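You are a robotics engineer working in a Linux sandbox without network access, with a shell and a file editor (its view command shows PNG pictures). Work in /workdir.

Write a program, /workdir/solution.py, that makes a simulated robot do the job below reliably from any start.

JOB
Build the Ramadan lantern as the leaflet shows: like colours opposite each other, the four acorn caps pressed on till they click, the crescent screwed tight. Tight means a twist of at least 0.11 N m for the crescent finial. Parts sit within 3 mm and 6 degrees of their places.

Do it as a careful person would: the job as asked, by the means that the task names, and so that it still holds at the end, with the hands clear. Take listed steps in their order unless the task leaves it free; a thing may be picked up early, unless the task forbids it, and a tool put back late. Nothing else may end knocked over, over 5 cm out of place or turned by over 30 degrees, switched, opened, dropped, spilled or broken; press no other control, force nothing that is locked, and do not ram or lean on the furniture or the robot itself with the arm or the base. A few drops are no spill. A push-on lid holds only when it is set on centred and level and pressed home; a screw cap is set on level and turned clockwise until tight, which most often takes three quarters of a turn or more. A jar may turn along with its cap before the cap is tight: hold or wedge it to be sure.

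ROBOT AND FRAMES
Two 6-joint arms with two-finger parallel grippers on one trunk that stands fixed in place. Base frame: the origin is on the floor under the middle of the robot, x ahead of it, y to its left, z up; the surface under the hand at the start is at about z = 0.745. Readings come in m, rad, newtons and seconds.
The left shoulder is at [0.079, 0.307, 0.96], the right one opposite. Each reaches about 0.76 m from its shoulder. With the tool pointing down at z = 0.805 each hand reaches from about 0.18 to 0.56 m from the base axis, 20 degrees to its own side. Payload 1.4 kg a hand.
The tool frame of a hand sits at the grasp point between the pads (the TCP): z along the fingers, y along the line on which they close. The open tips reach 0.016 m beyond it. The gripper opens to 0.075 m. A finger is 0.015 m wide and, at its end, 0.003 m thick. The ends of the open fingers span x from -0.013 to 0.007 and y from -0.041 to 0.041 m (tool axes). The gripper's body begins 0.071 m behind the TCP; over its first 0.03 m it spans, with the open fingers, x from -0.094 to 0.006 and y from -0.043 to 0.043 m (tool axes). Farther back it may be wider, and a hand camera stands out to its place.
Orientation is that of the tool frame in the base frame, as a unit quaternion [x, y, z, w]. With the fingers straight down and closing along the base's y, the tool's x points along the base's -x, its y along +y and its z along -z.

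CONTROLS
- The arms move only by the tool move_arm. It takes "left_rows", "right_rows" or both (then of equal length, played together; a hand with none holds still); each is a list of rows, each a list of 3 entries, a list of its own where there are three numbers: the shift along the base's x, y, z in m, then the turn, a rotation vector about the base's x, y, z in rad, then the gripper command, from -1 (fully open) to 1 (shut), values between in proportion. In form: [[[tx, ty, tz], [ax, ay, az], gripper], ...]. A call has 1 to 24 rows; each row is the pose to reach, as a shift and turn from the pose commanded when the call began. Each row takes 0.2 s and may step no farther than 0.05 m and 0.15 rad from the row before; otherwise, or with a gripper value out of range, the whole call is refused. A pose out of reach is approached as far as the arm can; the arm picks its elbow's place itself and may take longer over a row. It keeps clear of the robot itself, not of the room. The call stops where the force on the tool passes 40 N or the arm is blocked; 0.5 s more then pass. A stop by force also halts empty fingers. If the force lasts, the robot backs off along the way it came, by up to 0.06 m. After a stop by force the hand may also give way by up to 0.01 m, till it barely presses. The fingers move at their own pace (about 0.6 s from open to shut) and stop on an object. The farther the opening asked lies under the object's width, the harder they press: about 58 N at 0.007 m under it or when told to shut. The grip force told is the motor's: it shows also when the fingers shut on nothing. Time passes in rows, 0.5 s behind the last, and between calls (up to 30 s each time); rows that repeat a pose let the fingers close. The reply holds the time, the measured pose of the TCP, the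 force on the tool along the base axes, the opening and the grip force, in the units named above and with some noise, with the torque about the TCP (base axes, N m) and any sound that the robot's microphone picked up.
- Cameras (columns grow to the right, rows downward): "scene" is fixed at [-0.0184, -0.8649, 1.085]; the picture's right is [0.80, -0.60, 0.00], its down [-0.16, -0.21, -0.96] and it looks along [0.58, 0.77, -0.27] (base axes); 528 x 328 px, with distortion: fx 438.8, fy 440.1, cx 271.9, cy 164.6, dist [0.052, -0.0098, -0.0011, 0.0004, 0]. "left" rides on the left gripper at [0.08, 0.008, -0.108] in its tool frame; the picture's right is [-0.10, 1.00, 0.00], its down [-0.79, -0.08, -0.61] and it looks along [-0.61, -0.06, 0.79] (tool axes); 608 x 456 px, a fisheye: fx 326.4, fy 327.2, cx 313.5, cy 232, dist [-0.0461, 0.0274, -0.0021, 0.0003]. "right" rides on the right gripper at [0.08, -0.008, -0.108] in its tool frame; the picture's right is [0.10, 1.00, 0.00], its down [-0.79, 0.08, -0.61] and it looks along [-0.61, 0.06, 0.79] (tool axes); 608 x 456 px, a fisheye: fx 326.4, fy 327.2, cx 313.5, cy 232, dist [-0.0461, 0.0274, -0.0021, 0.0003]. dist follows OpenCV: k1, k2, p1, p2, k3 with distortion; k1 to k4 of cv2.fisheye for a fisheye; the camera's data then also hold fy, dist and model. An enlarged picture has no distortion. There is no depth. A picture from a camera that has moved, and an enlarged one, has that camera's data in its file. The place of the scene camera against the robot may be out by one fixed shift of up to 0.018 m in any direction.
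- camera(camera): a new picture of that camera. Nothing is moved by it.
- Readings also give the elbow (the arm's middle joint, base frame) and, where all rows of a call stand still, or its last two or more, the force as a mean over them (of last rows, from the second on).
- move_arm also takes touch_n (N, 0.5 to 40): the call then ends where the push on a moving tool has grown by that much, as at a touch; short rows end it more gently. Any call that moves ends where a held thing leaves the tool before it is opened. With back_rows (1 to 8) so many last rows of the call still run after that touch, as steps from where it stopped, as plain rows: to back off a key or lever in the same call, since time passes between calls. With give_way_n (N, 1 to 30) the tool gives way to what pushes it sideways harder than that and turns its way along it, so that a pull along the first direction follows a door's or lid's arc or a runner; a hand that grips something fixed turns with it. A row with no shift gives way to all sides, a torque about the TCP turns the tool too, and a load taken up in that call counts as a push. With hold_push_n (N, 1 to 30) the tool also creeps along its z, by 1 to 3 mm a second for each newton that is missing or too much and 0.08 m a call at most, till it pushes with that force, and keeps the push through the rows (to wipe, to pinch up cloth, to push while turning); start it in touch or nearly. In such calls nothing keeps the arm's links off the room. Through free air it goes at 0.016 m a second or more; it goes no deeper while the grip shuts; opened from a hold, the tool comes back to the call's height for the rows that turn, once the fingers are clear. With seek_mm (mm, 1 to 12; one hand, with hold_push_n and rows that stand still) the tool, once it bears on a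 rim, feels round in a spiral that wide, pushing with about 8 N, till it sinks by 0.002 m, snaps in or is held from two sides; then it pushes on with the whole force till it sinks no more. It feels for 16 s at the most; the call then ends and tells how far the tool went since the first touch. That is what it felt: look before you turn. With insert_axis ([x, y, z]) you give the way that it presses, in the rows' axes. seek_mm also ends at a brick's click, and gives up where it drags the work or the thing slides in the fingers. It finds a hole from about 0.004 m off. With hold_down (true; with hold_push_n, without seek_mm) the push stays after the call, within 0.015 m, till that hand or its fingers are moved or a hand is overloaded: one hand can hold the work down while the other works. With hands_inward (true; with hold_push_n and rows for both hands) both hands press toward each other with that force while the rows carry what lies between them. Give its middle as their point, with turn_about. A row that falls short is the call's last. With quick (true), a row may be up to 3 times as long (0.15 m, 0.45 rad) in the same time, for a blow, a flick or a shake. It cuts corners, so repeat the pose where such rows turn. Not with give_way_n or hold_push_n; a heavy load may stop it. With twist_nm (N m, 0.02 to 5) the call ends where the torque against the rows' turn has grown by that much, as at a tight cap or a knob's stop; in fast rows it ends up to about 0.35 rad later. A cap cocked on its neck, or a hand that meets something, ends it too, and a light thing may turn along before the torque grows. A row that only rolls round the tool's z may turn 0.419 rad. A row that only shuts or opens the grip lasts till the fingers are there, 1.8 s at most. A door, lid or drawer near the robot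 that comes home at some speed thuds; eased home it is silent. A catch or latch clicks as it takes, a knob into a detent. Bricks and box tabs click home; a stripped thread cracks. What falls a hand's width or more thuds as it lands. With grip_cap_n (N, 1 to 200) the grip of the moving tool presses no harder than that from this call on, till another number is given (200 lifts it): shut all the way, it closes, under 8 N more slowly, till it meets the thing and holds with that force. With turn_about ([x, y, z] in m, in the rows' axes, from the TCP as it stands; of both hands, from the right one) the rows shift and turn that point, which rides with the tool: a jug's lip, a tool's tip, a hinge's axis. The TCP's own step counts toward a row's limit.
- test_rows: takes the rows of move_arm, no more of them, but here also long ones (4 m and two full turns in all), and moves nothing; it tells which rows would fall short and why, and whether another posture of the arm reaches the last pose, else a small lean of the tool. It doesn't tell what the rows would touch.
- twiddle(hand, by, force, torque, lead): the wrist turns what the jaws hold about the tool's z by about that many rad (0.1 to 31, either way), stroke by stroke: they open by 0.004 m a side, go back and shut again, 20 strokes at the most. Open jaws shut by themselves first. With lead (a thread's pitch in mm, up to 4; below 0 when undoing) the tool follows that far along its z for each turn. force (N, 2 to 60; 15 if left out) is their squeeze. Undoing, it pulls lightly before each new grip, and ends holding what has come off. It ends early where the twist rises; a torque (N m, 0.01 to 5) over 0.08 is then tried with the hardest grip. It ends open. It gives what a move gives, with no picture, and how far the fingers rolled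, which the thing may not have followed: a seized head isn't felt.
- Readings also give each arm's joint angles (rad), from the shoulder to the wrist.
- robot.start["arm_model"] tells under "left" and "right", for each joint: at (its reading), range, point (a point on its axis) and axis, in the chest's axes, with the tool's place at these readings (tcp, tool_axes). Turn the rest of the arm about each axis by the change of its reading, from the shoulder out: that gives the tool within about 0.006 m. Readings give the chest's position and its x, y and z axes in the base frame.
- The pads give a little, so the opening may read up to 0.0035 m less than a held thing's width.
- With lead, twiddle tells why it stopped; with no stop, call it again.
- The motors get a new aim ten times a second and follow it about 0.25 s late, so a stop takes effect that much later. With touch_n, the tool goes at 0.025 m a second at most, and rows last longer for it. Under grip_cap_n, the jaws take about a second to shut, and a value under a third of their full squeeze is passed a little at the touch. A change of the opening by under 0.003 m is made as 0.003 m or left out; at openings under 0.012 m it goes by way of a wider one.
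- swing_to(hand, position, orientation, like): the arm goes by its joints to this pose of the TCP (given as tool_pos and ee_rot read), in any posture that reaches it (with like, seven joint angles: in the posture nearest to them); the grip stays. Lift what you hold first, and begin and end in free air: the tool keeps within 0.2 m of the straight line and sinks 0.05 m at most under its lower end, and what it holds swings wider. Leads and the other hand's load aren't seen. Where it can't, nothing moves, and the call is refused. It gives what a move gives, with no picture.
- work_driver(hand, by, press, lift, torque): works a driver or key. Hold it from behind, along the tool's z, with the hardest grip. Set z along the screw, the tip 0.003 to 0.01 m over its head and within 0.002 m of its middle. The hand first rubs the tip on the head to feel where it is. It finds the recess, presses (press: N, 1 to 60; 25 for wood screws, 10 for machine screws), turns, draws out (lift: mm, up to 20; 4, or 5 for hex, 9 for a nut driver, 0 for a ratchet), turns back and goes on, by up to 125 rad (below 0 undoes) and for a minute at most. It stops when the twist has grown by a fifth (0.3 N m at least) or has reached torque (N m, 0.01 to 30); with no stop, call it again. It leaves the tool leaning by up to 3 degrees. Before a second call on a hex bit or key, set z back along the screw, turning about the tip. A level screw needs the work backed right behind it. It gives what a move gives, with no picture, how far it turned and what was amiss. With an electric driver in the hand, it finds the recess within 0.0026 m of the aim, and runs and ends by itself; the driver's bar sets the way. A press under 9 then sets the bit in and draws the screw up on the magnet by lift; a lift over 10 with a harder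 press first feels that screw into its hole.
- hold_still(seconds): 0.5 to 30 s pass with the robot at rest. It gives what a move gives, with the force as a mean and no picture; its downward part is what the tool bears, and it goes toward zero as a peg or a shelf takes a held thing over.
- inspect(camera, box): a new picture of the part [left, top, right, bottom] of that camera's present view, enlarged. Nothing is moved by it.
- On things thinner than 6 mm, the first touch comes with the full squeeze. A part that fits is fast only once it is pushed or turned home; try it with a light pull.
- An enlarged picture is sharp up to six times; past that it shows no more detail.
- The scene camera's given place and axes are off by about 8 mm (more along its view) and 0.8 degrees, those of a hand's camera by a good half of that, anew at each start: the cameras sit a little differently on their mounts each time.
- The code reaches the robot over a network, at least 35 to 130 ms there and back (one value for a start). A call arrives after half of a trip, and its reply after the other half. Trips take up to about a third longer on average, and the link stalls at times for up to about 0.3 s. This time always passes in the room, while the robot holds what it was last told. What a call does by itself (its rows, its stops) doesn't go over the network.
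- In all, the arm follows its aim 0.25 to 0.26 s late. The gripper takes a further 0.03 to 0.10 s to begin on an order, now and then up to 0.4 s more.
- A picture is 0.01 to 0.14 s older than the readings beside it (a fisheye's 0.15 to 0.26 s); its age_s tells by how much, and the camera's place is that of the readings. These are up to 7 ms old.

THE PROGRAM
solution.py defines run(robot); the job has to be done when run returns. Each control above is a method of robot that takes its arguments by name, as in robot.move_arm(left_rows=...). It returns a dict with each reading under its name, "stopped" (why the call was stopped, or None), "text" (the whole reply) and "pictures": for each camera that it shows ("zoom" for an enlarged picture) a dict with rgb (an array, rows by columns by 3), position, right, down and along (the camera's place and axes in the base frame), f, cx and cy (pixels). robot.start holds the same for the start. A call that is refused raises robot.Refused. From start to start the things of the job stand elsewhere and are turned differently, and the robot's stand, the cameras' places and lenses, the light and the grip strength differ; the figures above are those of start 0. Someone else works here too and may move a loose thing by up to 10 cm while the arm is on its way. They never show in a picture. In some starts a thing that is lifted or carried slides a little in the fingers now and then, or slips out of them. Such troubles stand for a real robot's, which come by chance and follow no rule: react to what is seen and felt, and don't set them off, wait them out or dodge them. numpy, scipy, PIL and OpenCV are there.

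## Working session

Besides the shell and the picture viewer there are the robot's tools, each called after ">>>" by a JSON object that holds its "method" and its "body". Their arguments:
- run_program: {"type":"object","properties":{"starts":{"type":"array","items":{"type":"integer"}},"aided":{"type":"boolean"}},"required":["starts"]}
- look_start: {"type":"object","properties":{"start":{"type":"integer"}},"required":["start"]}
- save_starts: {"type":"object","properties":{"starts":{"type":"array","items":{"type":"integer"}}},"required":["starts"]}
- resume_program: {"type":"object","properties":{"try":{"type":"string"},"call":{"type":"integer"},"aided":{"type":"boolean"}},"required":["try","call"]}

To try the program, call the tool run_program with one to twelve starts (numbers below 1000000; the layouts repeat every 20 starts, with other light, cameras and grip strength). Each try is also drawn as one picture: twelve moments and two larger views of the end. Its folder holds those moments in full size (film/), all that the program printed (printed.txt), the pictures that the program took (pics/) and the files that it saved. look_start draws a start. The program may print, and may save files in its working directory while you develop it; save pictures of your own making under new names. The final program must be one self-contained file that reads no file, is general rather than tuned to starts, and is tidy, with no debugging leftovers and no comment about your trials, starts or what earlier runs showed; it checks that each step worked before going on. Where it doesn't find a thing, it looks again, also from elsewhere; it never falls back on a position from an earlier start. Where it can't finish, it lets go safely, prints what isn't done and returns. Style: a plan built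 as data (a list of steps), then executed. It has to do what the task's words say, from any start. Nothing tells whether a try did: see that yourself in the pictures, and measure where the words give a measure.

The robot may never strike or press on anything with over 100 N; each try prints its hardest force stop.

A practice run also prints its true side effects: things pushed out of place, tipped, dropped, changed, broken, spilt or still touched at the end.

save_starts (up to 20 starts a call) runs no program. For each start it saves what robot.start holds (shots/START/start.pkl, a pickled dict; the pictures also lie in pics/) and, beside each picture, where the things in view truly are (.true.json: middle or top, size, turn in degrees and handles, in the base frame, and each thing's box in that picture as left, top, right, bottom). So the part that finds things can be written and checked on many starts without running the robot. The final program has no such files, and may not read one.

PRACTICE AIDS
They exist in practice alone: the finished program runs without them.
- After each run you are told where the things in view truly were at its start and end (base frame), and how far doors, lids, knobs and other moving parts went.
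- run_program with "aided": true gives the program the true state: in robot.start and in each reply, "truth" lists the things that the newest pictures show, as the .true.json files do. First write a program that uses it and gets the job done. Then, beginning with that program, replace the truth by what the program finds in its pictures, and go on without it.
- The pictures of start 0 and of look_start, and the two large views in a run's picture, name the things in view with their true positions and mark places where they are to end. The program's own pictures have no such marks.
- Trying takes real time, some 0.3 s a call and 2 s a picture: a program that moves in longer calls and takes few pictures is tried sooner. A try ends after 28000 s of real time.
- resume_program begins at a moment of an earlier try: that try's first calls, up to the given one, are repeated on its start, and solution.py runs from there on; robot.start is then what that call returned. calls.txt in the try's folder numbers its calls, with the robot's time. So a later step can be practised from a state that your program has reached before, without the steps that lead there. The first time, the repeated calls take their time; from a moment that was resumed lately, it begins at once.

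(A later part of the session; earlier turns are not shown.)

View /tmp/m.png

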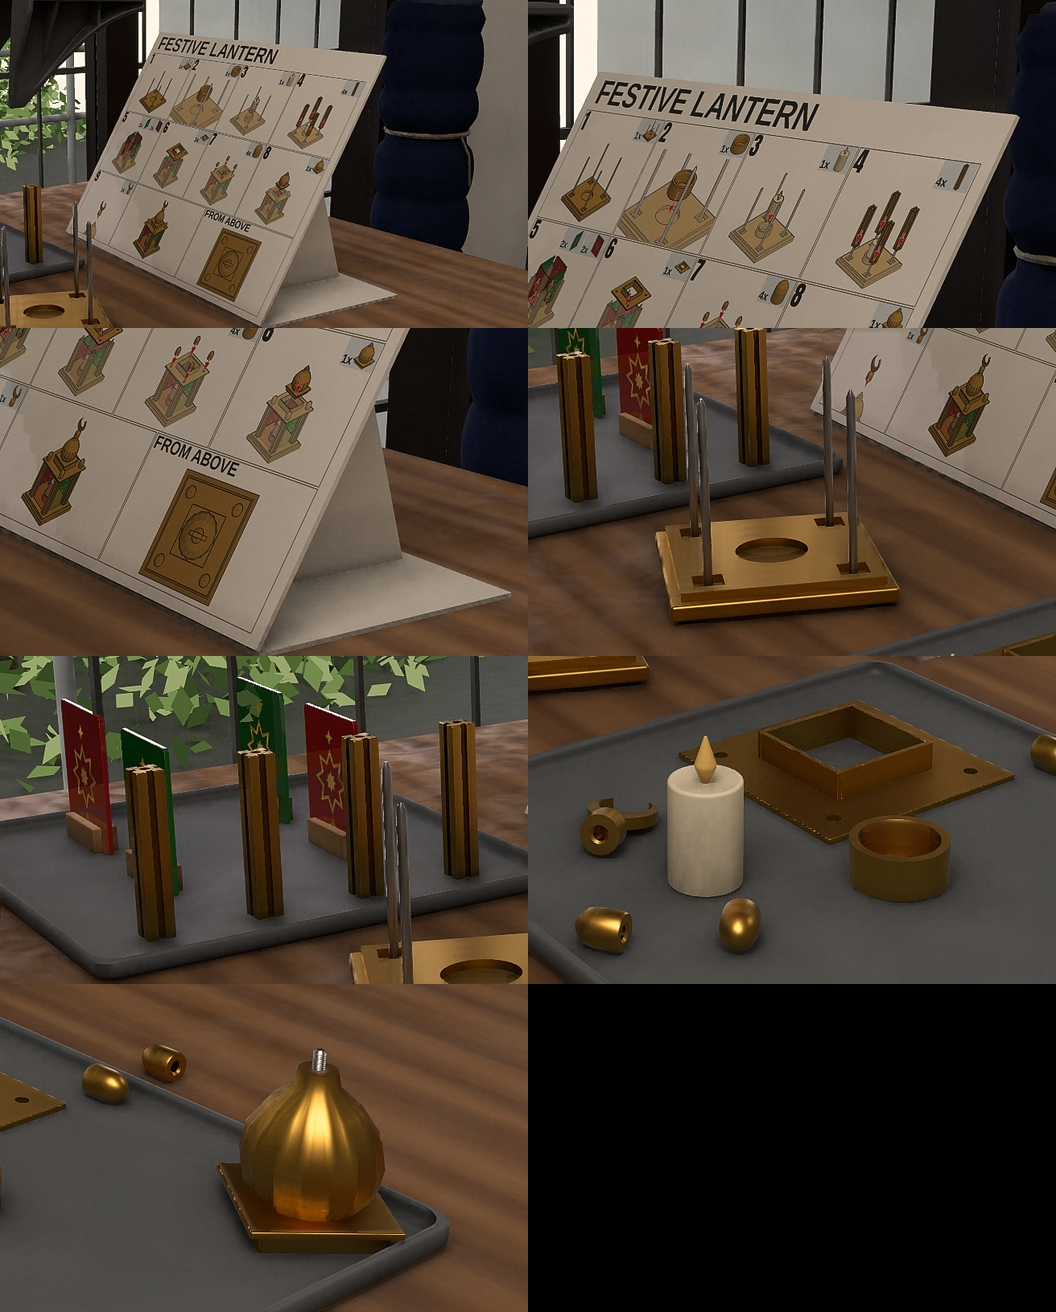

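View /workdir/runs/003_start0/film.png

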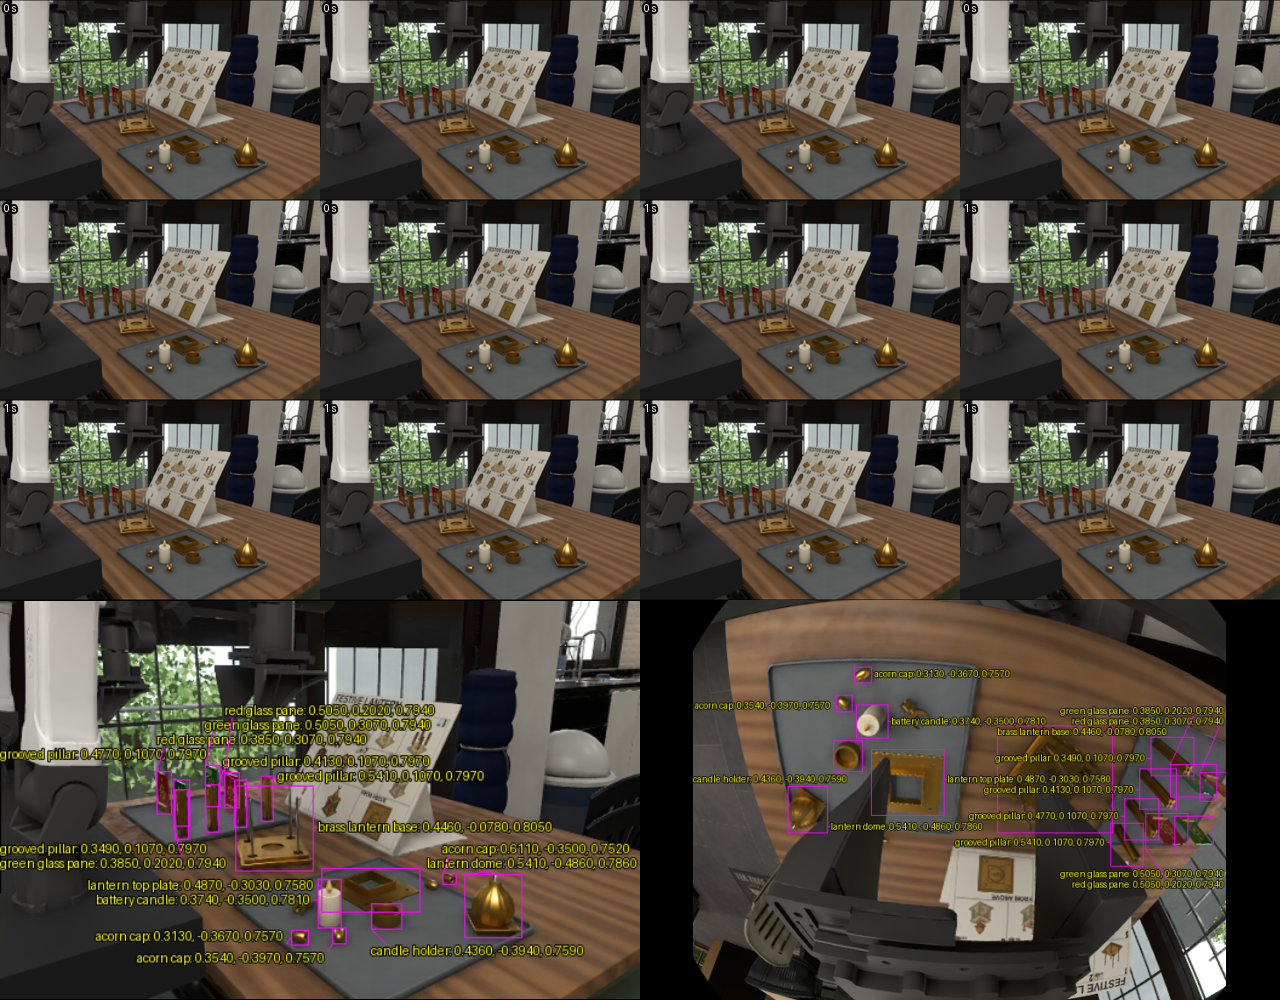

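```bash
cd /workdir; cat > solution.py <<'E'
import numpy as np, os, sys, time
def run(robot):
    print(os.getcwd(), os.listdir('.'), os.path.exists('/workdir/shots'), os.cpu_count())
    def z(cx,cy,k=6):
        w,h=528/k/2,328/k/2
        r=robot.inspect(camera='scene',box=[int(cx-w),int(cy-h),int(cx+w),int(cy+h)])
        print(r['text'],{a:b for a,b in r['pictures']['zoom'].items() if a!='rgb'})
    for c in [(295,105),(335,110),(280,135),(325,145),(270,172),(228,205),(175,160),(262,255)]:
        z(*c)
    t=time.time()
    r=robot.test_rows(right_rows=[[[0.2,0,0],[0,0,0],-1]]); print(r['text'], list(r.keys()))
    r=robot.move_arm(right_rows=[[[0.02,0,0],[0,0,0],-1]]); print(r['text'], list(r.keys()), list(r.get('pictures',{}).keys()), time.time()-t)
    t=time.time()
    r=robot.hold_still(seconds=0.5); print(r['text'], list(r.keys()), time.time()-t)
    t=time.time()
    r=robot.camera(camera='right'); print(r['text'], list(r.keys()), time.time()-t)
    t=time.time()
    r=robot.inspect(camera='right',box=[150,100,302,214]); print(r['text'], list(r.keys()), time.time()-t, {a:b for a,b in r['pictures']['zoom'].items() if a!='rgb'}, r['pictures']['zoom']['rgb'].shape)
E
```

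```text
(no output)
```

>>> {"method": "run_program", "body": {"starts": [0]}}

```text
start 0: the program ran to its end; ended at 3 s after 13 calls; force stops 0; side effects: none; picture: runs/004_start0/film.png
truly, at the start (base frame, m): brass lantern base middle [0.446, -0.078, 0.805], turned -113.0 degrees; grooved pillar middle [0.349, 0.107, 0.797], turned -90.0 degrees; grooved pillar middle [0.413, 0.107, 0.797], turned -90.0 degrees; grooved pillar middle [0.477, 0.107, 0.797], turned -90.0 degrees; grooved pillar middle [0.541, 0.107, 0.797], turned -90.0 degrees; red glass pane middle [0.385, 0.307, 0.794], turned -90.0 degrees; green glass pane middle [0.385, 0.202, 0.794], turned -90.0 degrees; green glass pane middle [0.505, 0.307, 0.794], turned -90.0 degrees; red glass pane middle [0.505, 0.202, 0.794], turned -90.0 degrees; candle holder middle [0.436, -0.394, 0.759], turned 167.0 degrees; battery candle middle [0.374, -0.35, 0.781], turned 69.0 degrees; lantern top plate middle [0.487, -0.303, 0.758], turned -90.0 degrees; lantern dome middle [0.541, -0.486, 0.786], turned -128.0 degrees; acorn cap middle [0.313, -0.367, 0.757], turned 33.0 degrees; acorn cap middle [0.354, -0.397, 0.757], turned 136.0 degrees; acorn cap middle [0.611, -0.35, 0.752], turned 13.0 degrees
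truly, at the end (base frame, m): brass lantern base middle [0.446, -0.078, 0.805], turned -113.0 degrees; grooved pillar middle [0.349, 0.107, 0.797], turned -90.0 degrees; grooved pillar middle [0.413, 0.107, 0.797], turned -90.0 degrees; grooved pillar middle [0.477, 0.107, 0.797], turned -90.0 degrees; grooved pillar middle [0.541, 0.107, 0.797], turned -90.0 degrees; red glass pane middle [0.385, 0.307, 0.794], turned -90.0 degrees; green glass pane middle [0.385, 0.202, 0.794], turned -90.0 degrees; green glass pane middle [0.505, 0.307, 0.794], turned -90.0 degrees; red glass pane middle [0.505, 0.202, 0.794], turned -90.0 degrees; candle holder middle [0.436, -0.394, 0.759], turned 167.0 degrees; battery candle middle [0.374, -0.35, 0.781], turned 69.0 degrees; lantern top plate middle [0.487, -0.303, 0.758], turned -90.0 degrees; lantern dome middle [0.541, -0.486, 0.786], turned -128.0 degrees; acorn cap middle [0.313, -0.367, 0.757], turned 33.0 degrees; acorn cap middle [0.354, -0.397, 0.757], turned 136.0 degrees; acorn cap middle [0.611, -0.35, 0.752], turned 13.0 degrees
.001, 1.0, 0.004, 0.004]
right_ft_force: [-5.3, -1.1, -3.4]
right_moment: [-0.01, -0.05, -0.01]
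right_grip_width: 0.0749
right_grip_force: 0.1
right_joint angles: [0.183, 0.178, 0.0, 1.477, 1.475, 1.564, 0.185]
right_elbow: [0.1259, -0.2881, 1.22]
right joints allow a turn about the tool's z of: [1.92, -2.269]
chest position: [-0.0003, -0.0, 0.9602]
chest axes: [[1.0, 0.0, 0.0], [0.0, 1.0, 0.0], [0.0, 0.0, 1.0]] ['stopped', 'text', 't', 'left_tool_pos', 'left_ee_rot', 'left_ft_force', 'left_moment', 'left_grip_width', 'left_grip_force', 'left_joint angles', 'left_elbow', 'right_tool_pos', 'right_ee_rot', 'right_ft_force', 'right_moment', 'right_grip_width', 'right_grip_force', 'right_joint angles', 'right_elbow', "right joints allow a turn about the tool's z of", 'chest position', 'chest axes', 'pictures'] [] 0.6948206424713135
t: 2.5
left_tool_pos: [0.2913, 0.4129, 0.9649]
left_ee_rot: [-0.001, 1.0, 0.005, -0.006]
left_ft_force: [-0.1, -0.3, -0.4]
left_mean force: [0.01, 0.04, -0.34]
left_moment: [-0.01, 0.01, -0.01]
left_grip_width: 0.0749
left_grip_force: 0.1
left_joint angles: [-0.382, 0.106, 0.0, 1.775, 1.269, 1.583, -0.38]
left_elbow: [0.105, 0.3181, 1.2232]
right_tool_pos: [0.3292, -0.2405, 1.0181]
right_ee_rot: [0.001, 1.0, 0.004, 0.005]
right_ft_force: [-4.5, -0.4, -3.2]
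right_mean force: [-4.22, -0.15, -2.44]
right_moment: [0.01, -0.06, 0.0]
right_grip_width: 0.0749
right_grip_force: 0.1
right_joint angles: [0.183, 0.178, 0.0, 1.477, 1.475, 1.564, 0.185]
right_elbow: [0.1259, -0.2881, 1.22]
chest position: [-0.0003, -0.0, 0.9602]
chest axes: [[1.0, 0.0, 0.0], [0.0, 1.0, 0.0], [0.0, 0.0, 1.0]] ['stopped', 'text', 't', 'left_tool_pos', 'left_ee_rot', 'left_ft_force', 'left_mean force', 'left_moment', 'left_grip_width', 'left_grip_force', 'left_joint angles', 'left_elbow', 'right_tool_pos', 'right_ee_rot', 'right_ft_force', 'right_mean force', 'right_moment', 'right_grip_width', 'right_grip_force', 'right_joint angles', 'right_elbow', 'chest position', 'chest axes', 'pictures'] 0.7027666568756104
taken ['stopped', 'text', 'taken', 'pictures'] 0.7932736873626709
3.32 times; it has an f, cx and cy of its own ['stopped', 'text', '3.32 times; it has an f, cx and cy of its own', 'pictures'] 0.5711596012115479 {'position': array([ 0.2486, -0.2502,  1.1248]), 'right': array([-0.0947,  0.9955,  0.007 ]), 'down': array([0.78  , 0.0698, 0.6219]), 'along': array([ 0.6186,  0.0644, -0.7831]), 'f': 1085.2, 'cx': 646.1, 'cy': 593.8, 'age_s': 0.217} (608, 608, 3)
```

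```bash
cd /workdir; cut -c1-900 runs/004_start0/printed.txt | head -36; cat runs/004_start0/calls.txt | cut -c1-200; mkdir -p dev; cat > dev/mont.py <<'E'
import sys,glob
from PIL import Image, ImageDraw
def mont(files,out,cols=2,scale=1.0,label=True):
    ims=[Image.open(x).convert('RGB') for x in files]
    ims=[m.resize((int(m.width*scale),int(m.height*scale)),Image.LANCZOS) for m in ims]
    w=max(m.width for m in ims);h=max(m.height for m in ims)
    W=Image.new('RGB',(w*cols,h*((len(ims)+cols-1)//cols)))
    for i,m in enumerate(ims):
        if label: ImageDraw.Draw(m).text((3,3),files[i].split('/')[-1][:-4],fill=(255,255,0))
        W.paste(m,((i%cols)*w,(i//cols)*h))
    W.save(out)
if __name__=='__main__':
    mont(sys.argv[3:],'/tmp/m.png',int(sys.argv[1]),float(sys.argv[2]))
E
python3 dev/mont.py 2 1.3 runs/004_start0/pics/00[1-6]_zoom.png
```

```text
/workdir/runs/004_start0 ['.link', 'solution.py', 'printed.txt', 'pics'] True 2
6.00 times; it has an f, cx and cy of its own {'position': array([-0.0184, -0.8649,  1.085 ]), 'right': array([ 0.8013, -0.5983,  0.    ]), 'down': array([-0.1606, -0.215 , -0.9633]), 'along': array([ 0.5764,  0.7719, -0.2684]), 'f': 2633.6, 'cx': 125.6, 'cy': 522.8, 'age_s': 0.031}
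5.99 times; it has an f, cx and cy of its own {'position': array([-0.0184, -0.8649,  1.085 ]), 'right': array([ 0.8013, -0.5983,  0.    ]), 'down': array([-0.1606, -0.215 , -0.9633]), 'along': array([ 0.5764,  0.7719, -0.2684]), 'f': 2629.7, 'cx': -113.0, 'cy': 492.2, 'age_s': 0.034}
6.00 times; it has an f, cx and cy of its own {'position': array([-0.0184, -0.8649,  1.085 ]), 'right': array([ 0.8013, -0.5983,  0.    ]), 'down': array([-0.1606, -0.215 , -0.9633]), 'along': array([ 0.5764,  0.7719, -0.2684]), 'f': 2633.6, 'cx': 215.5, 'cy': 343.9, 'age_s': 0.037}
5.99 times; it has an f, cx and cy of its own {'position': array([-0.0184, -0.8649,  1.085 ]), 'right': array([ 0.8013, -0.5983,  0.    ]), 'down': array([-0.1606, -0.215 , -0.9633]), 'along': array([ 0.5764,  0.7719, -0.2684]), 'f': 2629.7, 'cx': -53.5, 'cy': 283.9, 'age_s': 0.027}
5.99 times; it has an f, cx and cy of its own {'position': array([-0.0184, -0.8649,  1.085 ]), 'right': array([ 0.8013, -0.5983,  0.    ]), 'down': array([-0.1606, -0.215 , -0.9633]), 'along': array([ 0.5764,  0.7719, -0.2684]), 'f': 2629.7, 'cx': 275.1, 'cy': 122.9, 'age_s': 0.02}
5.99 times; it has an f, cx and cy of its own {'position': array([-0.0184, -0.8649,  1.085 ]), 'right': array([ 0.8013, -0.5983,  0.    ]), 'down': array([-0.1606, -0.215 , -0.9633]), 'along': array([ 0.5764,  0.7719, -0.2684]), 'f': 2629.7, 'cx': 526.7, 'cy': -74.2, 'age_s': 0.033}
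5.99 times; it has an f, cx and cy of its own {'position': array([-0.0184, -0.8649,  1.085 ]), 'right': array([ 0.8013, -0.5983,  0.    ]), 'down': array([-0.1606, -0.215 , -0.9633]), 'along': array([ 0.5764,  0.7719, -0.2684]), 'f': 2629.7, 'cx': 842.4, 'cy': 194.6, 'age_s': 0.036}
6.01 times; it has an f, cx and cy of its own {'position': array([-0.0184, -0.8649,  1.085 ]), 'right': array([ 0.8013, -0.5983,  0.    ]), 'down': array([-0.1606, -0.215 , -0.9633]), 'along': array([ 0.5764,  0.7719, -0.2684]), 'f': 2637.2, 'cx': 323.4, 'cy': -373.5, 'age_s': 0.026}
right hand would fall short: row 1 (row 1: joint 4 at its end (1 is at the shoulder); short by 0.135 m and 0.0 rad; no clear posture reaches the last pose from here; it does with the tool turned by [0.367, -0.367, 0.0] rad about the base axes) ['stopped', 'text', 'right hand would fall short', 'pictures']
t: 1.5
left_tool_pos: [0.2913, 0.4129, 0.9649]
left_ee_rot: [-0.001, 1.0, 0.005, -0.006]
left_ft_force: [0.1, -0.3, 0.6]
left_moment: [0.02, -0.02, -0.01]
left_grip_width: 0.0749
left_grip_force: 0.1
left_joint angles: [-0.382, 0.106, 0.0, 1.775, 1.269, 1.583, -0.38]
left_elbow: [0.105, 0.3181, 1.2232]
right_tool_pos: [0.3289, -0.2405, 1.0181]
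right_ee_rot: [0.001, 1.0, 0.004, 0.004]
right_ft_force: [-5.3, -1.1, -3.4]
right_moment: [-0.01, -0.05, -0.01]
right_grip_width: 0.0749
right_grip_force: 0.1
right_joint angles: [0.183, 0.178, 0.0, 1.477, 1.475, 1.564, 0.185]
right_elbow: [0.1259, -0.2881, 1.22]
right joints allow a turn about the tool's z of: [1.92, -2.269]
chest position: [-0.0003, -0.0, 0.9602]
chest axes: [[1.0, 0.0, 0.0], [0.0, 1.0, 0.0], [0.0, 0.0, 1.0]] ['stopped', 'text', 't', 'left_tool_pos', 'left_ee_rot', 'left_ft_force', 'left_moment', 'left_grip_width', 'left_grip_force', 'left_joint angles', 'left_elbow', 'right_tool_pos', 'right_ee_rot', 'right_ft_force', 'right_moment', 'right_grip_width', 'right_grip_force', 'right_joint angles', 'right_elbow', "right joints allow a turn about the tool's z of", 'chest position', 'chest axes', 'pictures'] [] 0.6948206424713135
t: 2.5
left_tool_pos: [0.2913, 0.4129, 0.9649]
left_ee_rot: [-0.001, 1.0, 0.005, -0.006]
left_ft_force: [-0.1, -0.3, -0.4]
left_mean force: [0.01, 0.04, -0.34]
left_moment: [-0.01, 0.01, -0.01]
1 0.1 s inspect
2 0.1 s inspect
3 0.2 s inspect
4 0.3 s inspect
5 0.3 s inspect
6 0.4 s inspect
7 0.5 s inspect
8 0.6 s inspect
9 0.7 s test_rows
10 1.5 s move_arm
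11 2.5 s hold_still
12 2.6 s camera
13 2.7 s inspect
```

View /tmp/m.png

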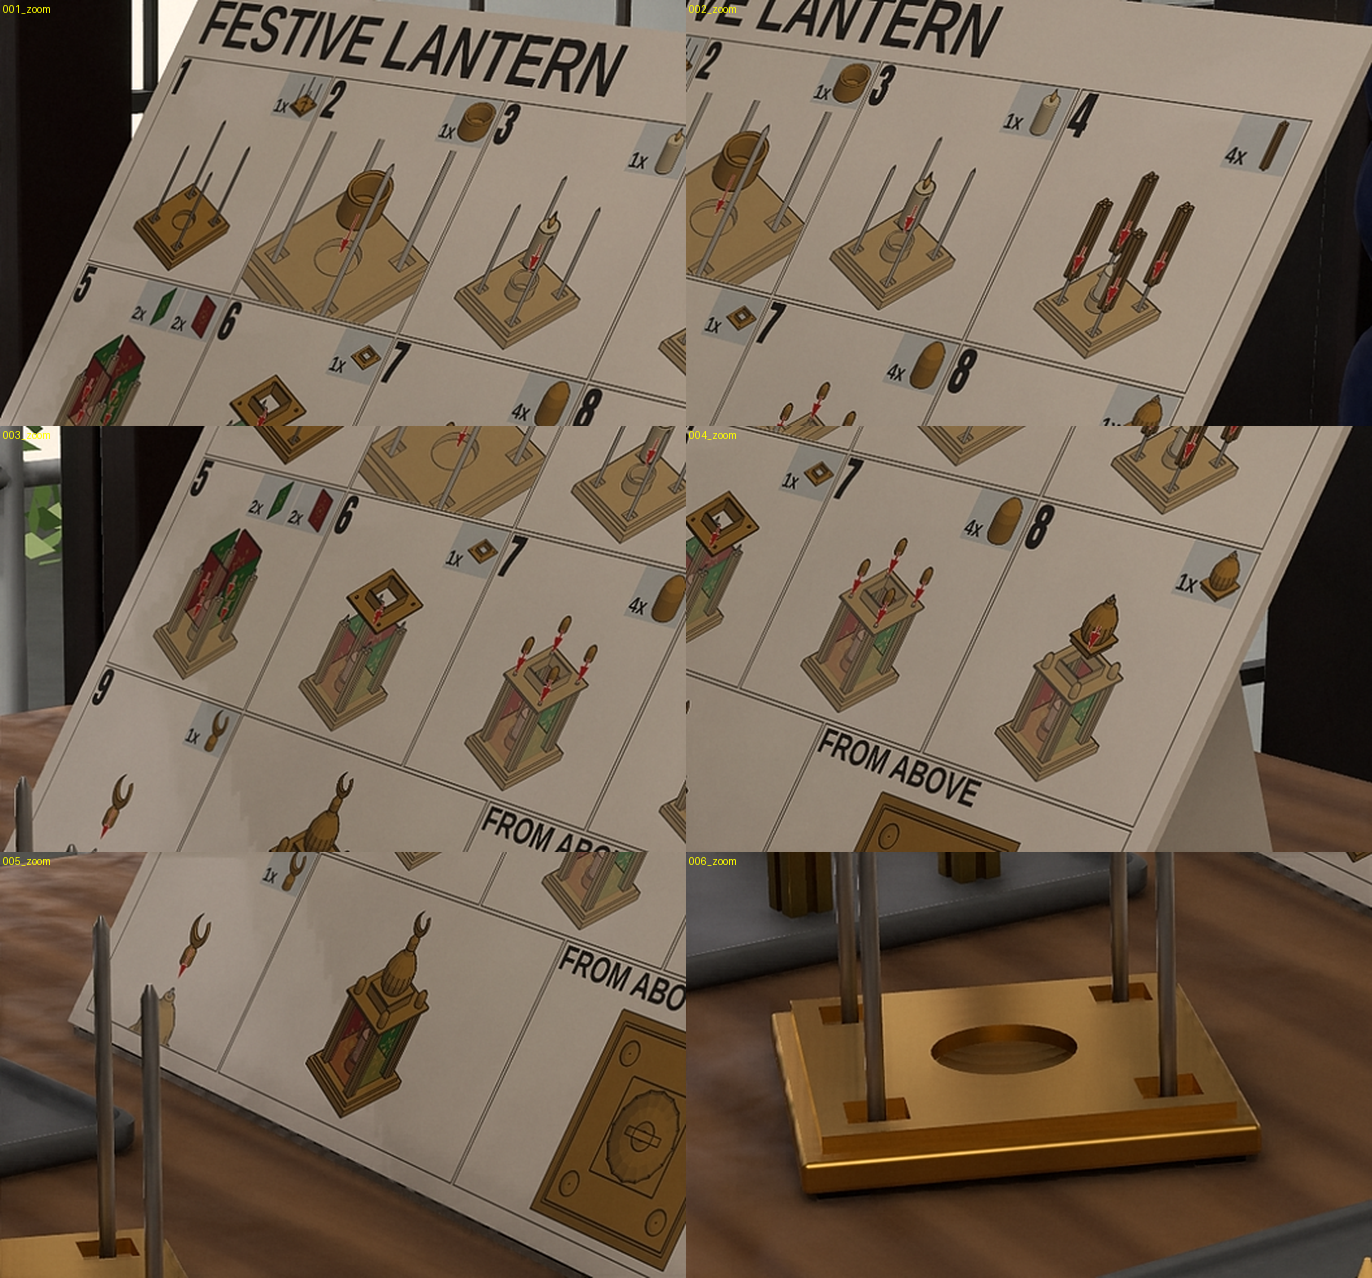

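```bash
cd /workdir; cat > dev/lib0.py <<'E'
import numpy as np, pickle
from scipy.spatial.transform import Rotation as Rot
from scipy.optimize import least_squares
np.set_printoptions(precision=4,suppress=True,linewidth=160)
def rv(v): return Rot.from_rotvec(v).as_matrix()
def lg(R): return Rot.from_matrix(R).as_rotvec()
def T(R=None,p=None):
    M=np.eye(4)
    if R is not None: M[:3,:3]=R
    if p is not None: M[:3,3]=p
    return M
def inv(M):
    return T(M[:3,:3].T,-M[:3,:3].T@M[:3,3])
DOWN=np.diag([-1.,1,-1])
def tool_R(heading,tilt=0,side=0):
    return rv([0,0,heading])@rv([side,0,0])@rv([0,-tilt,0])@DOWN
J=[0,1,3,4,5,6]
class Kin:
    def __init__(s,start,hand):
        m=start['arm_model'][hand]; c=np.array([0,0,0.96])
        s.q0=np.array(m['at'])[J]; s.rng=np.array(m['range'])[J]
        s.pt=np.array(m['point'])[J]+c; a=np.array(m['axis'])[J]; s.ax=a/np.linalg.norm(a,axis=1)[:,None]
        u,_,vt=np.linalg.svd(np.array(m['tool_axes']).T)
        s.T0=T(u@vt,np.array(m['tcp'])+c)
    def fk(s,q,jac=False):
        M=np.eye(4); A=[];P=[];Ms=[]
        for i in range(6):
            A.append(M[:3,:3]@s.ax[i]);P.append(M[:3,:3]@s.pt[i]+M[:3,3])
            R=rv(s.ax[i]*(q[i]-s.q0[i])); M=M@T(R,s.pt[i]-R@s.pt[i]); Ms.append(M)
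        M=M@s.T0
        if not jac: return M
        A=np.array(A);P=np.array(P)
        return M,np.vstack([np.cross(A,M[:3,3]-P).T,A.T]),A,P,Ms
    def ik(s,M,q,margin=0.03):
        q=np.array(q,float)
        for it in range(80):
            F,Jm=s.fk(q,True)[:2]
            e=np.r_[M[:3,3]-F[:3,3],0.2*lg(M[:3,:3]@F[:3,:3].T)]
            if np.linalg.norm(e)<1e-5: return q
            Jm[3:]*=0.2
            d=Jm.T@np.linalg.solve(Jm@Jm.T+1e-4*np.eye(6),e)
            d*=min(1,0.3/np.abs(d).max())
            q=np.clip(q+d,s.rng[:,0]+margin,s.rng[:,1]-margin)
        return None
class Arm:
    def __init__(s,robot,hand,log):
        s.r=robot;s.h=hand;s.log=log;s.k=Kin(robot.start,hand) if 'arm_model' in robot.start else Kin(pickle.load(open('/workdir/shots/0/start.pkl','rb')),hand)
        s.take(robot.start); s.cmd=s.M.copy(); s.g=-1
    def take(s,r):
        s.last=r;h=s.h
        s.M=T(Rot.from_quat(r[h+'_ee_rot']).as_matrix(),r[h+'_tool_pos'])
        s.q=np.array(r[h+'_joint angles'])[J]; s.F=np.array(r[h+'_ft_force']); s.w=r[h+'_grip_width']
    def play(s,poses,g=None,**kw):
        if g is not None: s.g=g
        for i in range(0,len(poses),24):
            rows=[[list(map(float,P[:3,3]-s.cmd[:3,3])),list(map(float,lg(P[:3,:3]@s.cmd[:3,:3].T))),float(s.g)] for P in poses[i:i+24]]
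            r=s.r.move_arm(**{s.h+'_rows':rows},**kw); s.cmd=poses[i:i+24][-1].copy(); s.take(r)
            s.log.append(('move',s.h,s.cmd.copy(),{k:v for k,v in r.items() if k not in('pictures',)}))
            if r['stopped']:
                print('STOPPED',r['stopped']); s.cmd=s.M.copy(); break
        return r
    def line(s,M,step=0.04,rstep=0.13,hold=0,**kw):
        d=M[:3,3]-s.cmd[:3,3]; w=lg(M[:3,:3]@s.cmd[:3,:3].T)
        n=int(max(1,np.ceil(max(np.linalg.norm(d)/step,np.linalg.norm(w)/rstep))))
        P=[T(rv(w*i/n)@s.cmd[:3,:3],s.cmd[:3,3]+d*i/n) for i in range(1,n+1)]
        return s.play(P+[P[-1]]*hold,**kw)
    def pic(s,box=None):
        r=s.r.camera(camera=s.h) if box is None else s.r.inspect(camera=s.h,box=[int(b) for b in box])
        p=list(r['pictures'].values())[0]
        s.log.append(('pic',s.h,s.cmd.copy(),{k:v for k,v in s.last.items() if k!='pictures'},p,r.get('truth')))
        return p
def project(pic,P):
    P=np.atleast_2d(P)-pic['position']
    X=P@np.array([pic['right'],pic['down'],pic['along']]).T
    return proj_cam(pic,X)
def proj_cam(pic,X):
    m=pic.get('model')
    if m=='fisheye':
        r=np.hypot(X[:,0],X[:,1])+1e-12; th=np.arctan2(r,X[:,2]); k=pic['dist']; t2=th*th
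        s=th*(1+t2*(k[0]+t2*(k[1]+t2*(k[2]+t2*k[3]))))/r
        x,y=X[:,0]*s,X[:,1]*s
    else:
        x,y=X[:,0]/X[:,2],X[:,1]/X[:,2]
        if m=='radial':
            k=pic['dist'];r2=x*x+y*y;s=1+r2*(k[0]+r2*(k[1]+r2*k[4]))
            x,y=x*s+2*k[2]*x*y+k[3]*(r2+2*x*x),y*s+k[2]*(r2+2*y*y)+2*k[3]*x*y
    return np.c_[x*pic['f']+pic['cx'],y*pic.get('fy',pic['f'])+pic['cy']]
def camT(pic):
    R=np.array([pic['right'],pic['down'],pic['along']]).T
    u,_,vt=np.linalg.svd(R)
    return T(u@vt,pic['position'])
E
cat > solution.py <<'E'
import sys; sys.path.insert(0,'/workdir/dev')
from lib0 import *
def run(robot):
    log=[]
    a=Arm(robot,'right',log)
    print(a.k.fk(a.q)-a.M)
    M=T(tool_R(0.6,0.0),[0.38,-0.15,0.93])
    a.line(M,hold=1)
    def rep(tag):
        print(tag,'err mm',(a.M[:3,3]-a.cmd[:3,3])*1000,'deg',np.degrees(lg(a.M[:3,:3]@a.cmd[:3,:3].T)),'F',a.F,'dq',a.q-a.k.ik(a.cmd,a.q))
    rep('arr')
    for ax in range(3):
        for d in [1,1,1,1,-1,-1,-1,-1,-1,-1,-1,-1,1,1,1,1]:
            M=a.cmd.copy();M[ax,3]+=d*0.001
            a.line(M);rep(f'ax{ax} {d:+d}')
    for i in range(4):
        a.take(robot.hold_still(seconds=1)); rep('hold')
    p=a.pic()
    uv=project(p,[0.446,-0.078,0.76])[0]
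    a.pic([uv[0]-130,uv[1]-130,uv[0]+130,uv[1]+130])
    pickle.dump(log,open('log.pkl','wb'))
E
```

```text
(no output)
```

>>> {"method": "run_program", "body": {"starts": [0]}}

```text
start 0: the program ran to its end; ended at 46 s after 55 calls; force stops 0; side effects: none; picture: runs/005_start0/film.png
truly, at the start (base frame, m): brass lantern base middle [0.446, -0.078, 0.805], turned -113.0 degrees; grooved pillar middle [0.349, 0.107, 0.797], turned -90.0 degrees; grooved pillar middle [0.413, 0.107, 0.797], turned -90.0 degrees; grooved pillar middle [0.477, 0.107, 0.797], turned -90.0 degrees; grooved pillar middle [0.541, 0.107, 0.797], turned -90.0 degrees; red glass pane middle [0.385, 0.307, 0.794], turned -90.0 degrees; green glass pane middle [0.385, 0.202, 0.794], turned -90.0 degrees; green glass pane middle [0.505, 0.307, 0.794], turned -90.0 degrees; red glass pane middle [0.505, 0.202, 0.794], turned -90.0 degrees; candle holder middle [0.436, -0.394, 0.759], turned 167.0 degrees; battery candle middle [0.374, -0.35, 0.781], turned 69.0 degrees; lantern top plate middle [0.487, -0.303, 0.758], turned -90.0 degrees; lantern dome middle [0.541, -0.486, 0.786], turned -128.0 degrees; acorn cap middle [0.313, -0.367, 0.757], turned 33.0 degrees; acorn cap middle [0.354, -0.397, 0.757], turned 136.0 degrees; acorn cap middle [0.611, -0.35, 0.752], turned 13.0 degrees
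truly, at the end (base frame, m): brass lantern base middle [0.446, -0.078, 0.805], turned -113.0 degrees; grooved pillar middle [0.349, 0.107, 0.797], turned -90.0 degrees; grooved pillar middle [0.413, 0.107, 0.797], turned -90.0 degrees; grooved pillar middle [0.477, 0.107, 0.797], turned -90.0 degrees; grooved pillar middle [0.541, 0.107, 0.797], turned -90.0 degrees; red glass pane middle [0.385, 0.307, 0.794], turned -90.0 degrees; green glass pane middle [0.385, 0.202, 0.794], turned -90.0 degrees; green glass pane middle [0.505, 0.307, 0.794], turned -90.0 degrees; red glass pane middle [0.505, 0.202, 0.794], turned -90.0 degrees; candle holder middle [0.436, -0.394, 0.759], turned 167.0 degrees; battery candle middle [0.374, -0.35, 0.781], turned 69.0 degrees; lantern top plate middle [0.487, -0.303, 0.758], turned -90.0 degrees; lantern dome middle [0.541, -0.486, 0.786], turned -128.0 degrees; acorn cap middle [0.313, -0.367, 0.757], turned 33.0 degrees; acorn cap middle [0.354, -0.397, 0.757], turned 136.0 degrees; acorn cap middle [0.611, -0.35, 0.752], turned 13.0 degrees
.      0.0085  0.0024  0.0006 -0.0048 -0.0041]
ax2 +1 err mm [-0.9 -0.5 -4.1] deg [0.0158 0.7245 0.1734] F [-1.1 -1.2 -2. ] dq [-0.002   0.0088  0.0049 -0.0012 -0.0048 -0.0041]
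ax2 +1 err mm [-1.5 -0.5 -4.8] deg [-0.1276  0.8001  0.1734] F [-1.1 -0.3 -1.6] dq [-0.      0.0081  0.0084 -0.004  -0.0048 -0.0041]
ax2 +1 err mm [-1.2 -0.6 -4.6] deg [-0.1276  0.8001  0.1734] F [-1.7 -0.1 -1.1] dq [-0.002   0.0084  0.0079 -0.0039 -0.0048 -0.0041]
ax2 -1 err mm [-0.9 -0.6 -3.6] deg [0.0158 0.7245 0.1734] F [-0.8 -0.7 -1. ] dq [-0.002   0.0081  0.0044 -0.002  -0.0048 -0.0041]
ax2 -1 err mm [-0.8 -0.6 -2.7] deg [0.0158 0.7245 0.1734] F [ 0.1  0.6 -1.4] dq [-0.002   0.0078  0.0009  0.0018 -0.0048 -0.0041]
ax2 -1 err mm [-0.7 -0.2 -1.7] deg [0.0496 0.615  0.1734] F [1.4 0.4 0.8] dq [-0.      0.0075 -0.0026  0.0036 -0.0048 -0.0041]
ax2 -1 err mm [-0.6 -0.3 -1.1] deg [0.0496 0.615  0.1734] F [2.2 0.5 0.2] dq [-0.002   0.0071 -0.006   0.0074 -0.0048 -0.0041]
ax2 -1 err mm [-0.5  0.  -0.2] deg [0.0835 0.5056 0.1734] F [ 1.9 -0.2 -0.2] dq [-0.      0.0068 -0.0094  0.0102 -0.0048 -0.0041]
ax2 -1 err mm [-0.1  0.1 -0.1] deg [0.0835 0.5056 0.1734] F [2.5 2.1 1.3] dq [-0.      0.0064 -0.0089  0.01   -0.0048 -0.0041]
ax2 -1 err mm [-0.5  0.4 -0.4] deg [0.0835 0.5056 0.1734] F [5.4 2.1 1.3] dq [-0.      0.006  -0.0072  0.0088 -0.0048 -0.0031]
ax2 -1 err mm [-0.7  0.1 -0.3] deg [0.0835 0.5056 0.1734] F [2.9 1.4 1.2] dq [-0.      0.0056 -0.0076  0.0085 -0.0048 -0.0041]
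ax2 +1 err mm [-1.   0.1 -1.2] deg [0.0496 0.615  0.1734] F [ 0.5 -0.3 -0.3] dq [-0.      0.007  -0.0042  0.0068 -0.0048 -0.0031]
ax2 +1 err mm [-1.1  0.  -2. ] deg [0.0496 0.615  0.1734] F [ 0.4  0.5 -0.4] dq [-0.      0.0064 -0.0009  0.003  -0.0048 -0.0031]
ax2 +1 err mm [-1.1 -0.3 -3. ] deg [0.0158 0.7247 0.0639] F [-2.4 -0.1 -0.3] dq [-0.      0.0068  0.0026  0.0012 -0.0048 -0.0041]
ax2 +1 err mm [-1.3 -0.5 -3.8] deg [0.0158 0.7247 0.0639] F [-2.  -0.9 -2. ] dq [-0.002   0.0071  0.006  -0.0026 -0.0048 -0.0041]
hold err mm [-1.2 -0.5 -3.8] deg [0.0158 0.7247 0.0639] F [-1.5 -1.2 -2.1] dq [-0.002   0.0071  0.006  -0.0026 -0.0048 -0.0041]
hold err mm [-1.1 -0.4 -3.7] deg [0.0158 0.7247 0.0639] F [-1.2 -1.4 -1.5] dq [-0.002   0.0071  0.006  -0.0026 -0.0048 -0.0041]
hold err mm [-1.1 -0.4 -3.6] deg [0.0496 0.6152 0.0639] F [-1.2 -1.5 -1.3] dq [-0.002   0.0071  0.005  -0.0026 -0.0048 -0.0041]
hold err mm [-1.  -0.4 -3.5] deg [0.0496 0.6152 0.0639] F [-1.2 -1.3 -2.2] dq [-0.002   0.0071  0.005  -0.0026 -0.0048 -0.0041]
```

```bash
cd /workdir; head -38 runs/005_start0/printed.txt | cut -c1-150; python3 dev/mont.py 2 1 runs/005_start0/pics/00[12]*.png
```

```text
[[-0.     -0.0001 -0.0019 -0.0001]
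 [-0.0001  0.     -0.0002  0.0001]
 [ 0.0019 -0.0002 -0.     -0.0002]
 [ 0.      0.      0.      0.    ]]
arr err mm [-2.2 -0.8  1.6] deg [ 0.185   0.1772 -0.551 ] F [-4.4 -3.4 -0.7] dq [-0.002  -0.0068  0.0049  0.0044 -0.0048  0.0079]
ax0 +1 err mm [-3.2 -0.8  1.6] deg [ 0.185   0.1772 -0.551 ] F [-4.3 -2.8 -1.9] dq [-0.0009 -0.0106  0.0105  0.0025 -0.0048  0.009 ]
ax0 +1 err mm [-2.3 -0.2  1.3] deg [ 0.3283  0.1016 -0.551 ] F [-5.2 -1.5 -1. ] dq [ 0.0002 -0.0093  0.0091  0.0007 -0.0048  0.0081]
ax0 +1 err mm [-2.   0.1  1.1] deg [ 0.3282  0.1015 -0.4415] F [-5.1 -2.1 -2.3] dq [-0.0007 -0.01    0.0097 -0.0012 -0.0048  0.0072]
ax0 +1 err mm [-0.8  0.1  1.5] deg [ 0.3959 -0.1173 -0.4415] F [-8.7 -4.1 -2.1] dq [-0.0016 -0.0067  0.0023 -0.0011 -0.0048  0.0053]
ax0 -1 err mm [0.7 0.5 1.1] deg [ 0.3962 -0.1174 -0.2984] F [-1.8 -0.9  0.2] dq [-0.0027 -0.001  -0.0042  0.0007 -0.0048  0.0022]
ax0 -1 err mm [1.9 1.3 1.1] deg [ 0.5394 -0.1929 -0.1889] F [2.2 1.7 0.6] dq [-0.0018  0.0027 -0.0099  0.0027 -0.0048  0.0011]
ax0 -1 err mm [2.1 0.9 0.4] deg [ 0.3622 -0.0079 -0.1889] F [1.8 1.3 0.9] dq [-0.0029  0.0064 -0.0125  0.0045 -0.0048  0.    ]
ax0 -1 err mm [ 0.9  0.2 -1.4] deg [ 0.0835  0.5055 -0.1889] F [2.8 1.1 1.2] dq [-0.002   0.0101 -0.009   0.0044 -0.0048 -0.0011]
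ax0 -1 err mm [ 1.5  0.2 -1.4] deg [ 0.0835  0.5055 -0.1889] F [5.3 1.8 0.9] dq [-0.0031  0.0138 -0.0125  0.0082 -0.0048 -0.0002]
ax0 -1 err mm [ 0.8 -0.2 -3. ] deg [-0.1614  0.9092 -0.0794] F [ 1.3 -0.4  0.1] dq [-0.0022  0.0175 -0.012   0.01   -0.0048 -0.0033]
ax0 -1 err mm [ 0.9 -0.3 -3.5] deg [-0.1614  0.9092 -0.0794] F [6.1 1.8 0.6] dq [-0.0034  0.0192 -0.0135  0.0098 -0.0048 -0.0024]
ax0 -1 err mm [ 1.1 -0.2 -4.1] deg [-0.2292  1.1288  0.0639] F [6.3 1.4 1.4] dq [-0.0035  0.0228 -0.0139  0.0096 -0.0048 -0.0036]
ax0 +1 err mm [-0.1 -0.4 -4.2] deg [-0.2292  1.1288  0.0639] F [2.9 1.8 0.2] dq [-0.0034  0.0192 -0.0085  0.0078 -0.0048 -0.0024]
ax0 +1 err mm [-1.  -0.6 -4.2] deg [-0.2292  1.1288  0.0639] F [2.7 0.7 0.5] dq [-0.0022  0.0155 -0.003   0.006  -0.0048 -0.0013]
ax0 +1 err mm [-2.  -0.6 -4.2] deg [-0.2292  1.1288  0.0639] F [ 0.6  0.  -0.3] dq [-0.0011  0.0118  0.0025  0.0062 -0.0048 -0.0002]
ax0 +1 err mm [-2.5 -1.1 -4.2] deg [-0.1196  1.1619 -0.0794] F [-2.  -0.4 -2.4] dq [-0.002   0.0081  0.006   0.0044 -0.0048 -0.0011]
ax1 +1 err mm [-2.5 -1.4 -3.7] deg [-0.1615  0.9098  0.0639] F [-1.  -0.5 -0.8] dq [-0.0023  0.0063  0.0077  0.0035 -0.0048 -0.0014]
ax1 +1 err mm [-1.2 -1.4 -2.2] deg [ 0.0158  0.7249 -0.0456] F [-3.1 -2.7 -1.5] dq [-0.0035  0.0045  0.0035  0.0026 -0.0048 -0.0036]
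ax1 +1 err mm [-1.6 -0.8 -2.3] deg [0.0496 0.615  0.1734] F [-2.  -1.7 -1.8] dq [-0.0018  0.0026  0.0062  0.0016 -0.0048 -0.0039]
ax1 +1 err mm [-1.2 -1.1 -1.8] deg [0.0835 0.5056 0.1734] F [-2.4 -1.8 -1.9] dq [-0.002   0.0008  0.007   0.0007 -0.0048 -0.0061]
ax1 -1 err mm [-0.9  0.  -1.7] deg [0.1929 0.5394 0.1734] F [ 3.2 -0.4 -0.8] dq [ 0.0002  0.0026  0.0042 -0.0004 -0.0048 -0.0039]
ax1 -1 err mm [-0.7  0.  -1.9] deg [0.0835 0.5056 0.1734] F [ 0.3 -0.8 -0.8] dq [-0.0015  0.0045  0.0015  0.0026 -0.0048 -0.0036]
ax1 -1 err mm [-0.6  0.6 -1.9] deg [0.0835 0.5057 0.0639] F [ 0.  -1.  -1.2] dq [ 0.0007  0.0063 -0.0013  0.0035 -0.0048 -0.0014]
ax1 -1 err mm [-0.3  1.4 -1.9] deg [0.0835 0.5057 0.0639] F [1.4 1.  0.5] dq [ 0.001   0.0081 -0.004   0.0024 -0.0048  0.0009]
ax1 -1 err mm [-0.4  2.4 -1.9] deg [0.0835 0.5057 0.0639] F [ 1.4  0.7 -0.6] dq [ 0.0032  0.0099 -0.0067  0.0053 -0.0048  0.0032]
ax1 -1 err mm [-0.2  3.  -1.9] deg [0.193  0.5396 0.0639] F [2.  1.3 0.6] dq [ 0.0045  0.0117 -0.0094  0.0042 -0.0048  0.0054]
ax1 -1 err mm [ 0.   3.1 -1.9] deg [0.0835 0.5057 0.0639] F [5.3 3.2 0.5] dq [ 0.0048  0.0125 -0.0101  0.0051 -0.0048  0.0037]
ax1 -1 err mm [ 0.   2.1 -2. ] deg [ 0.0496  0.6148 -0.0794] F [ 3.3  1.8 -0.6] dq [ 0.0031  0.0143 -0.0117  0.0079 -0.0048  0.005 ]
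ax1 +1 err mm [ 0.   1.2 -2.1] deg [ 0.0496  0.6148 -0.0794] F [2.4 0.6 0. ] dq [ 0.0008  0.0135 -0.0091  0.0071 -0.0048  0.0027]
ax1 +1 err mm [-0.4  1.5 -2.2] deg [0.0496 0.615  0.1734] F [4.6 2.2 0.9] dq [ 0.0025  0.0107 -0.0064  0.0042 -0.0048  0.0004]
ax1 +1 err mm [-0.5  0.5 -2.4] deg [0.0496 0.615  0.1734] F [-0.2  0.4 -0.1] dq [ 0.0002  0.0099 -0.0037  0.0033 -0.0048 -0.0018]
ax1 +1 err mm [-0.6 -0.1 -2.4] deg [0.0496 0.615  0.1734] F [ 0.1 -0.6  0.3] dq [-0.      0.0081 -0.001   0.0024 -0.0048 -0.0041]
ax2 +1 err mm [-0.8 -0.1 -3.3] deg [0.0158 0.7245 0.1734] F [-0.2 -0.6 -0.8] dq [-0.      0.0085  0.0024  0.0006 -0.0048 -0.0041]Traceback (most recent call last):
  File "/workdir/dev/mont.py", line 13, in <module>
    mont(sys.argv[3:],'/tmp/m.png',int(sys.argv[1]),float(sys.argv[2]))
    ~~~~^^^^^^^^^^^^^^^^^^^^^^^^^^^^^^^^^^^^^^^^^^^^^^^^^^^^^^^^^^^^^^^
  File "/workdir/dev/mont.py", line 4, in mont
    ims=[Image.open(x).convert('RGB') for x in files]
         ~~~~~~~~~~^^^
    fp = builtins.open(filename, "rb")
FileNotFoundError: [Errno 2] No such file or directory: 'runs/005_start0/pics/00[12]*.png'
```

View /tmp/m.png

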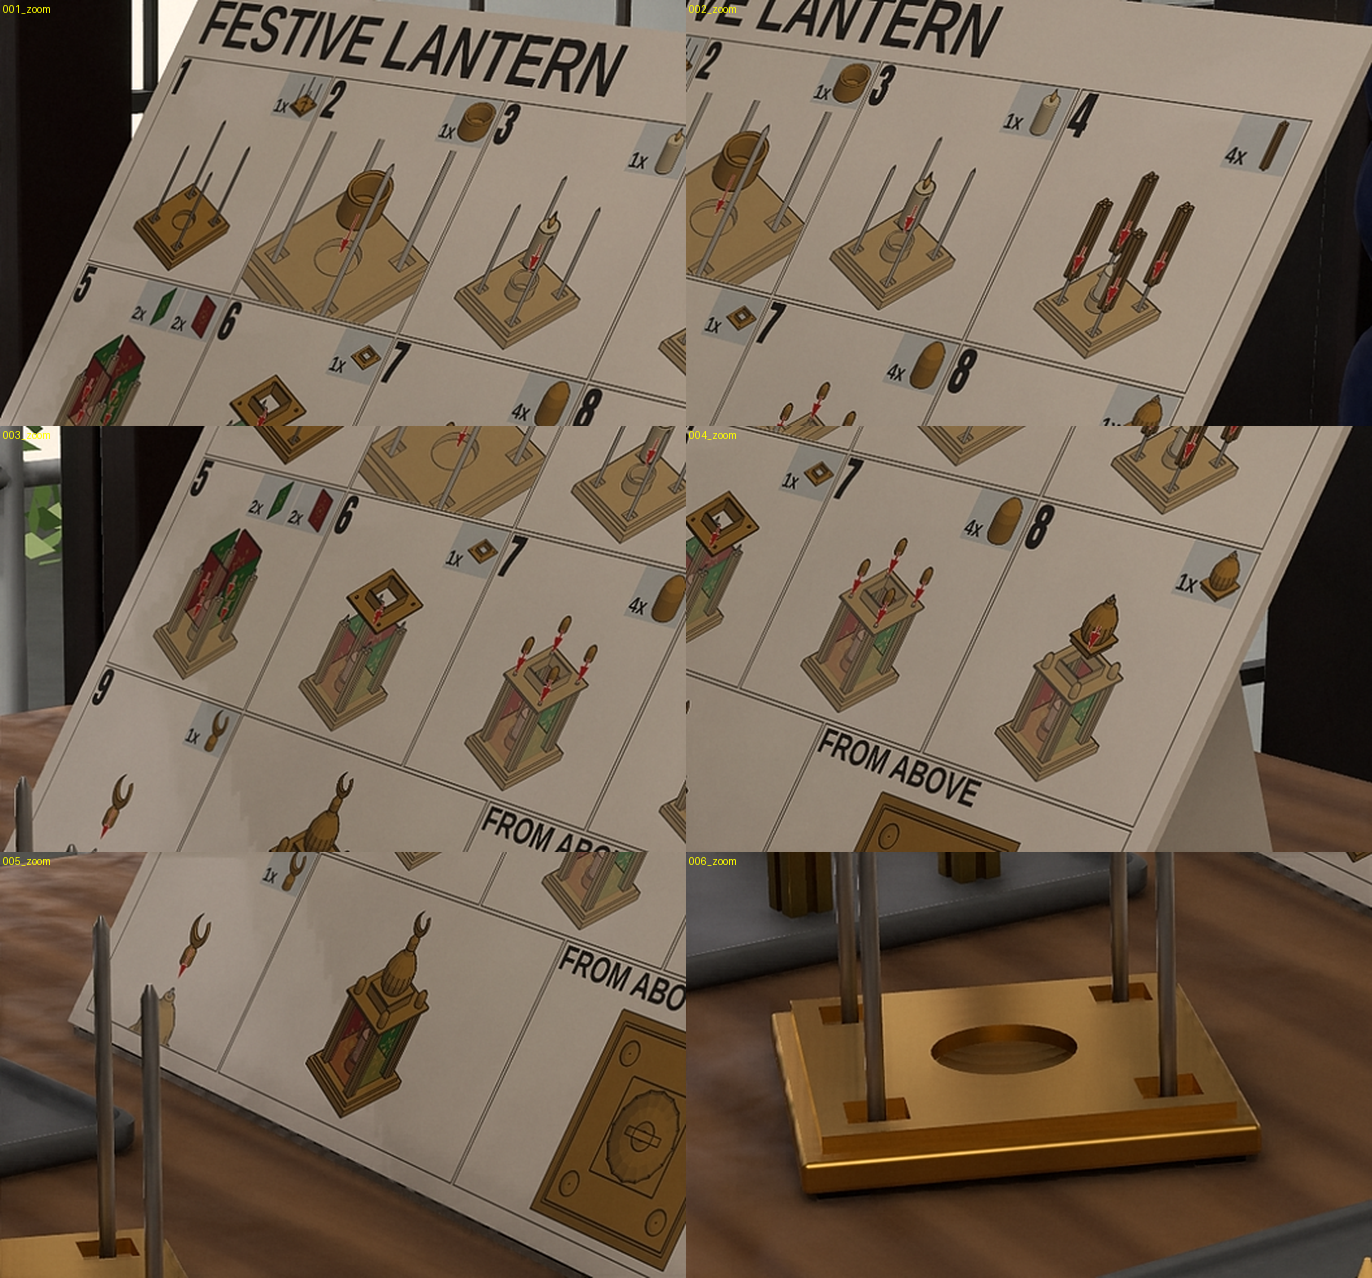

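```bash
cd /workdir; rm /tmp/m.png; ls runs/005_start0/pics/; python3 dev/mont.py 2 1 $(ls runs/005_start0/pics/*.png | tail -2)
```

```text
000_left.json
000_left.png
000_right.json
000_right.png
000_scene.json
000_scene.png
062_right.json
062_right.png
063_zoom.json
063_zoom.png
```

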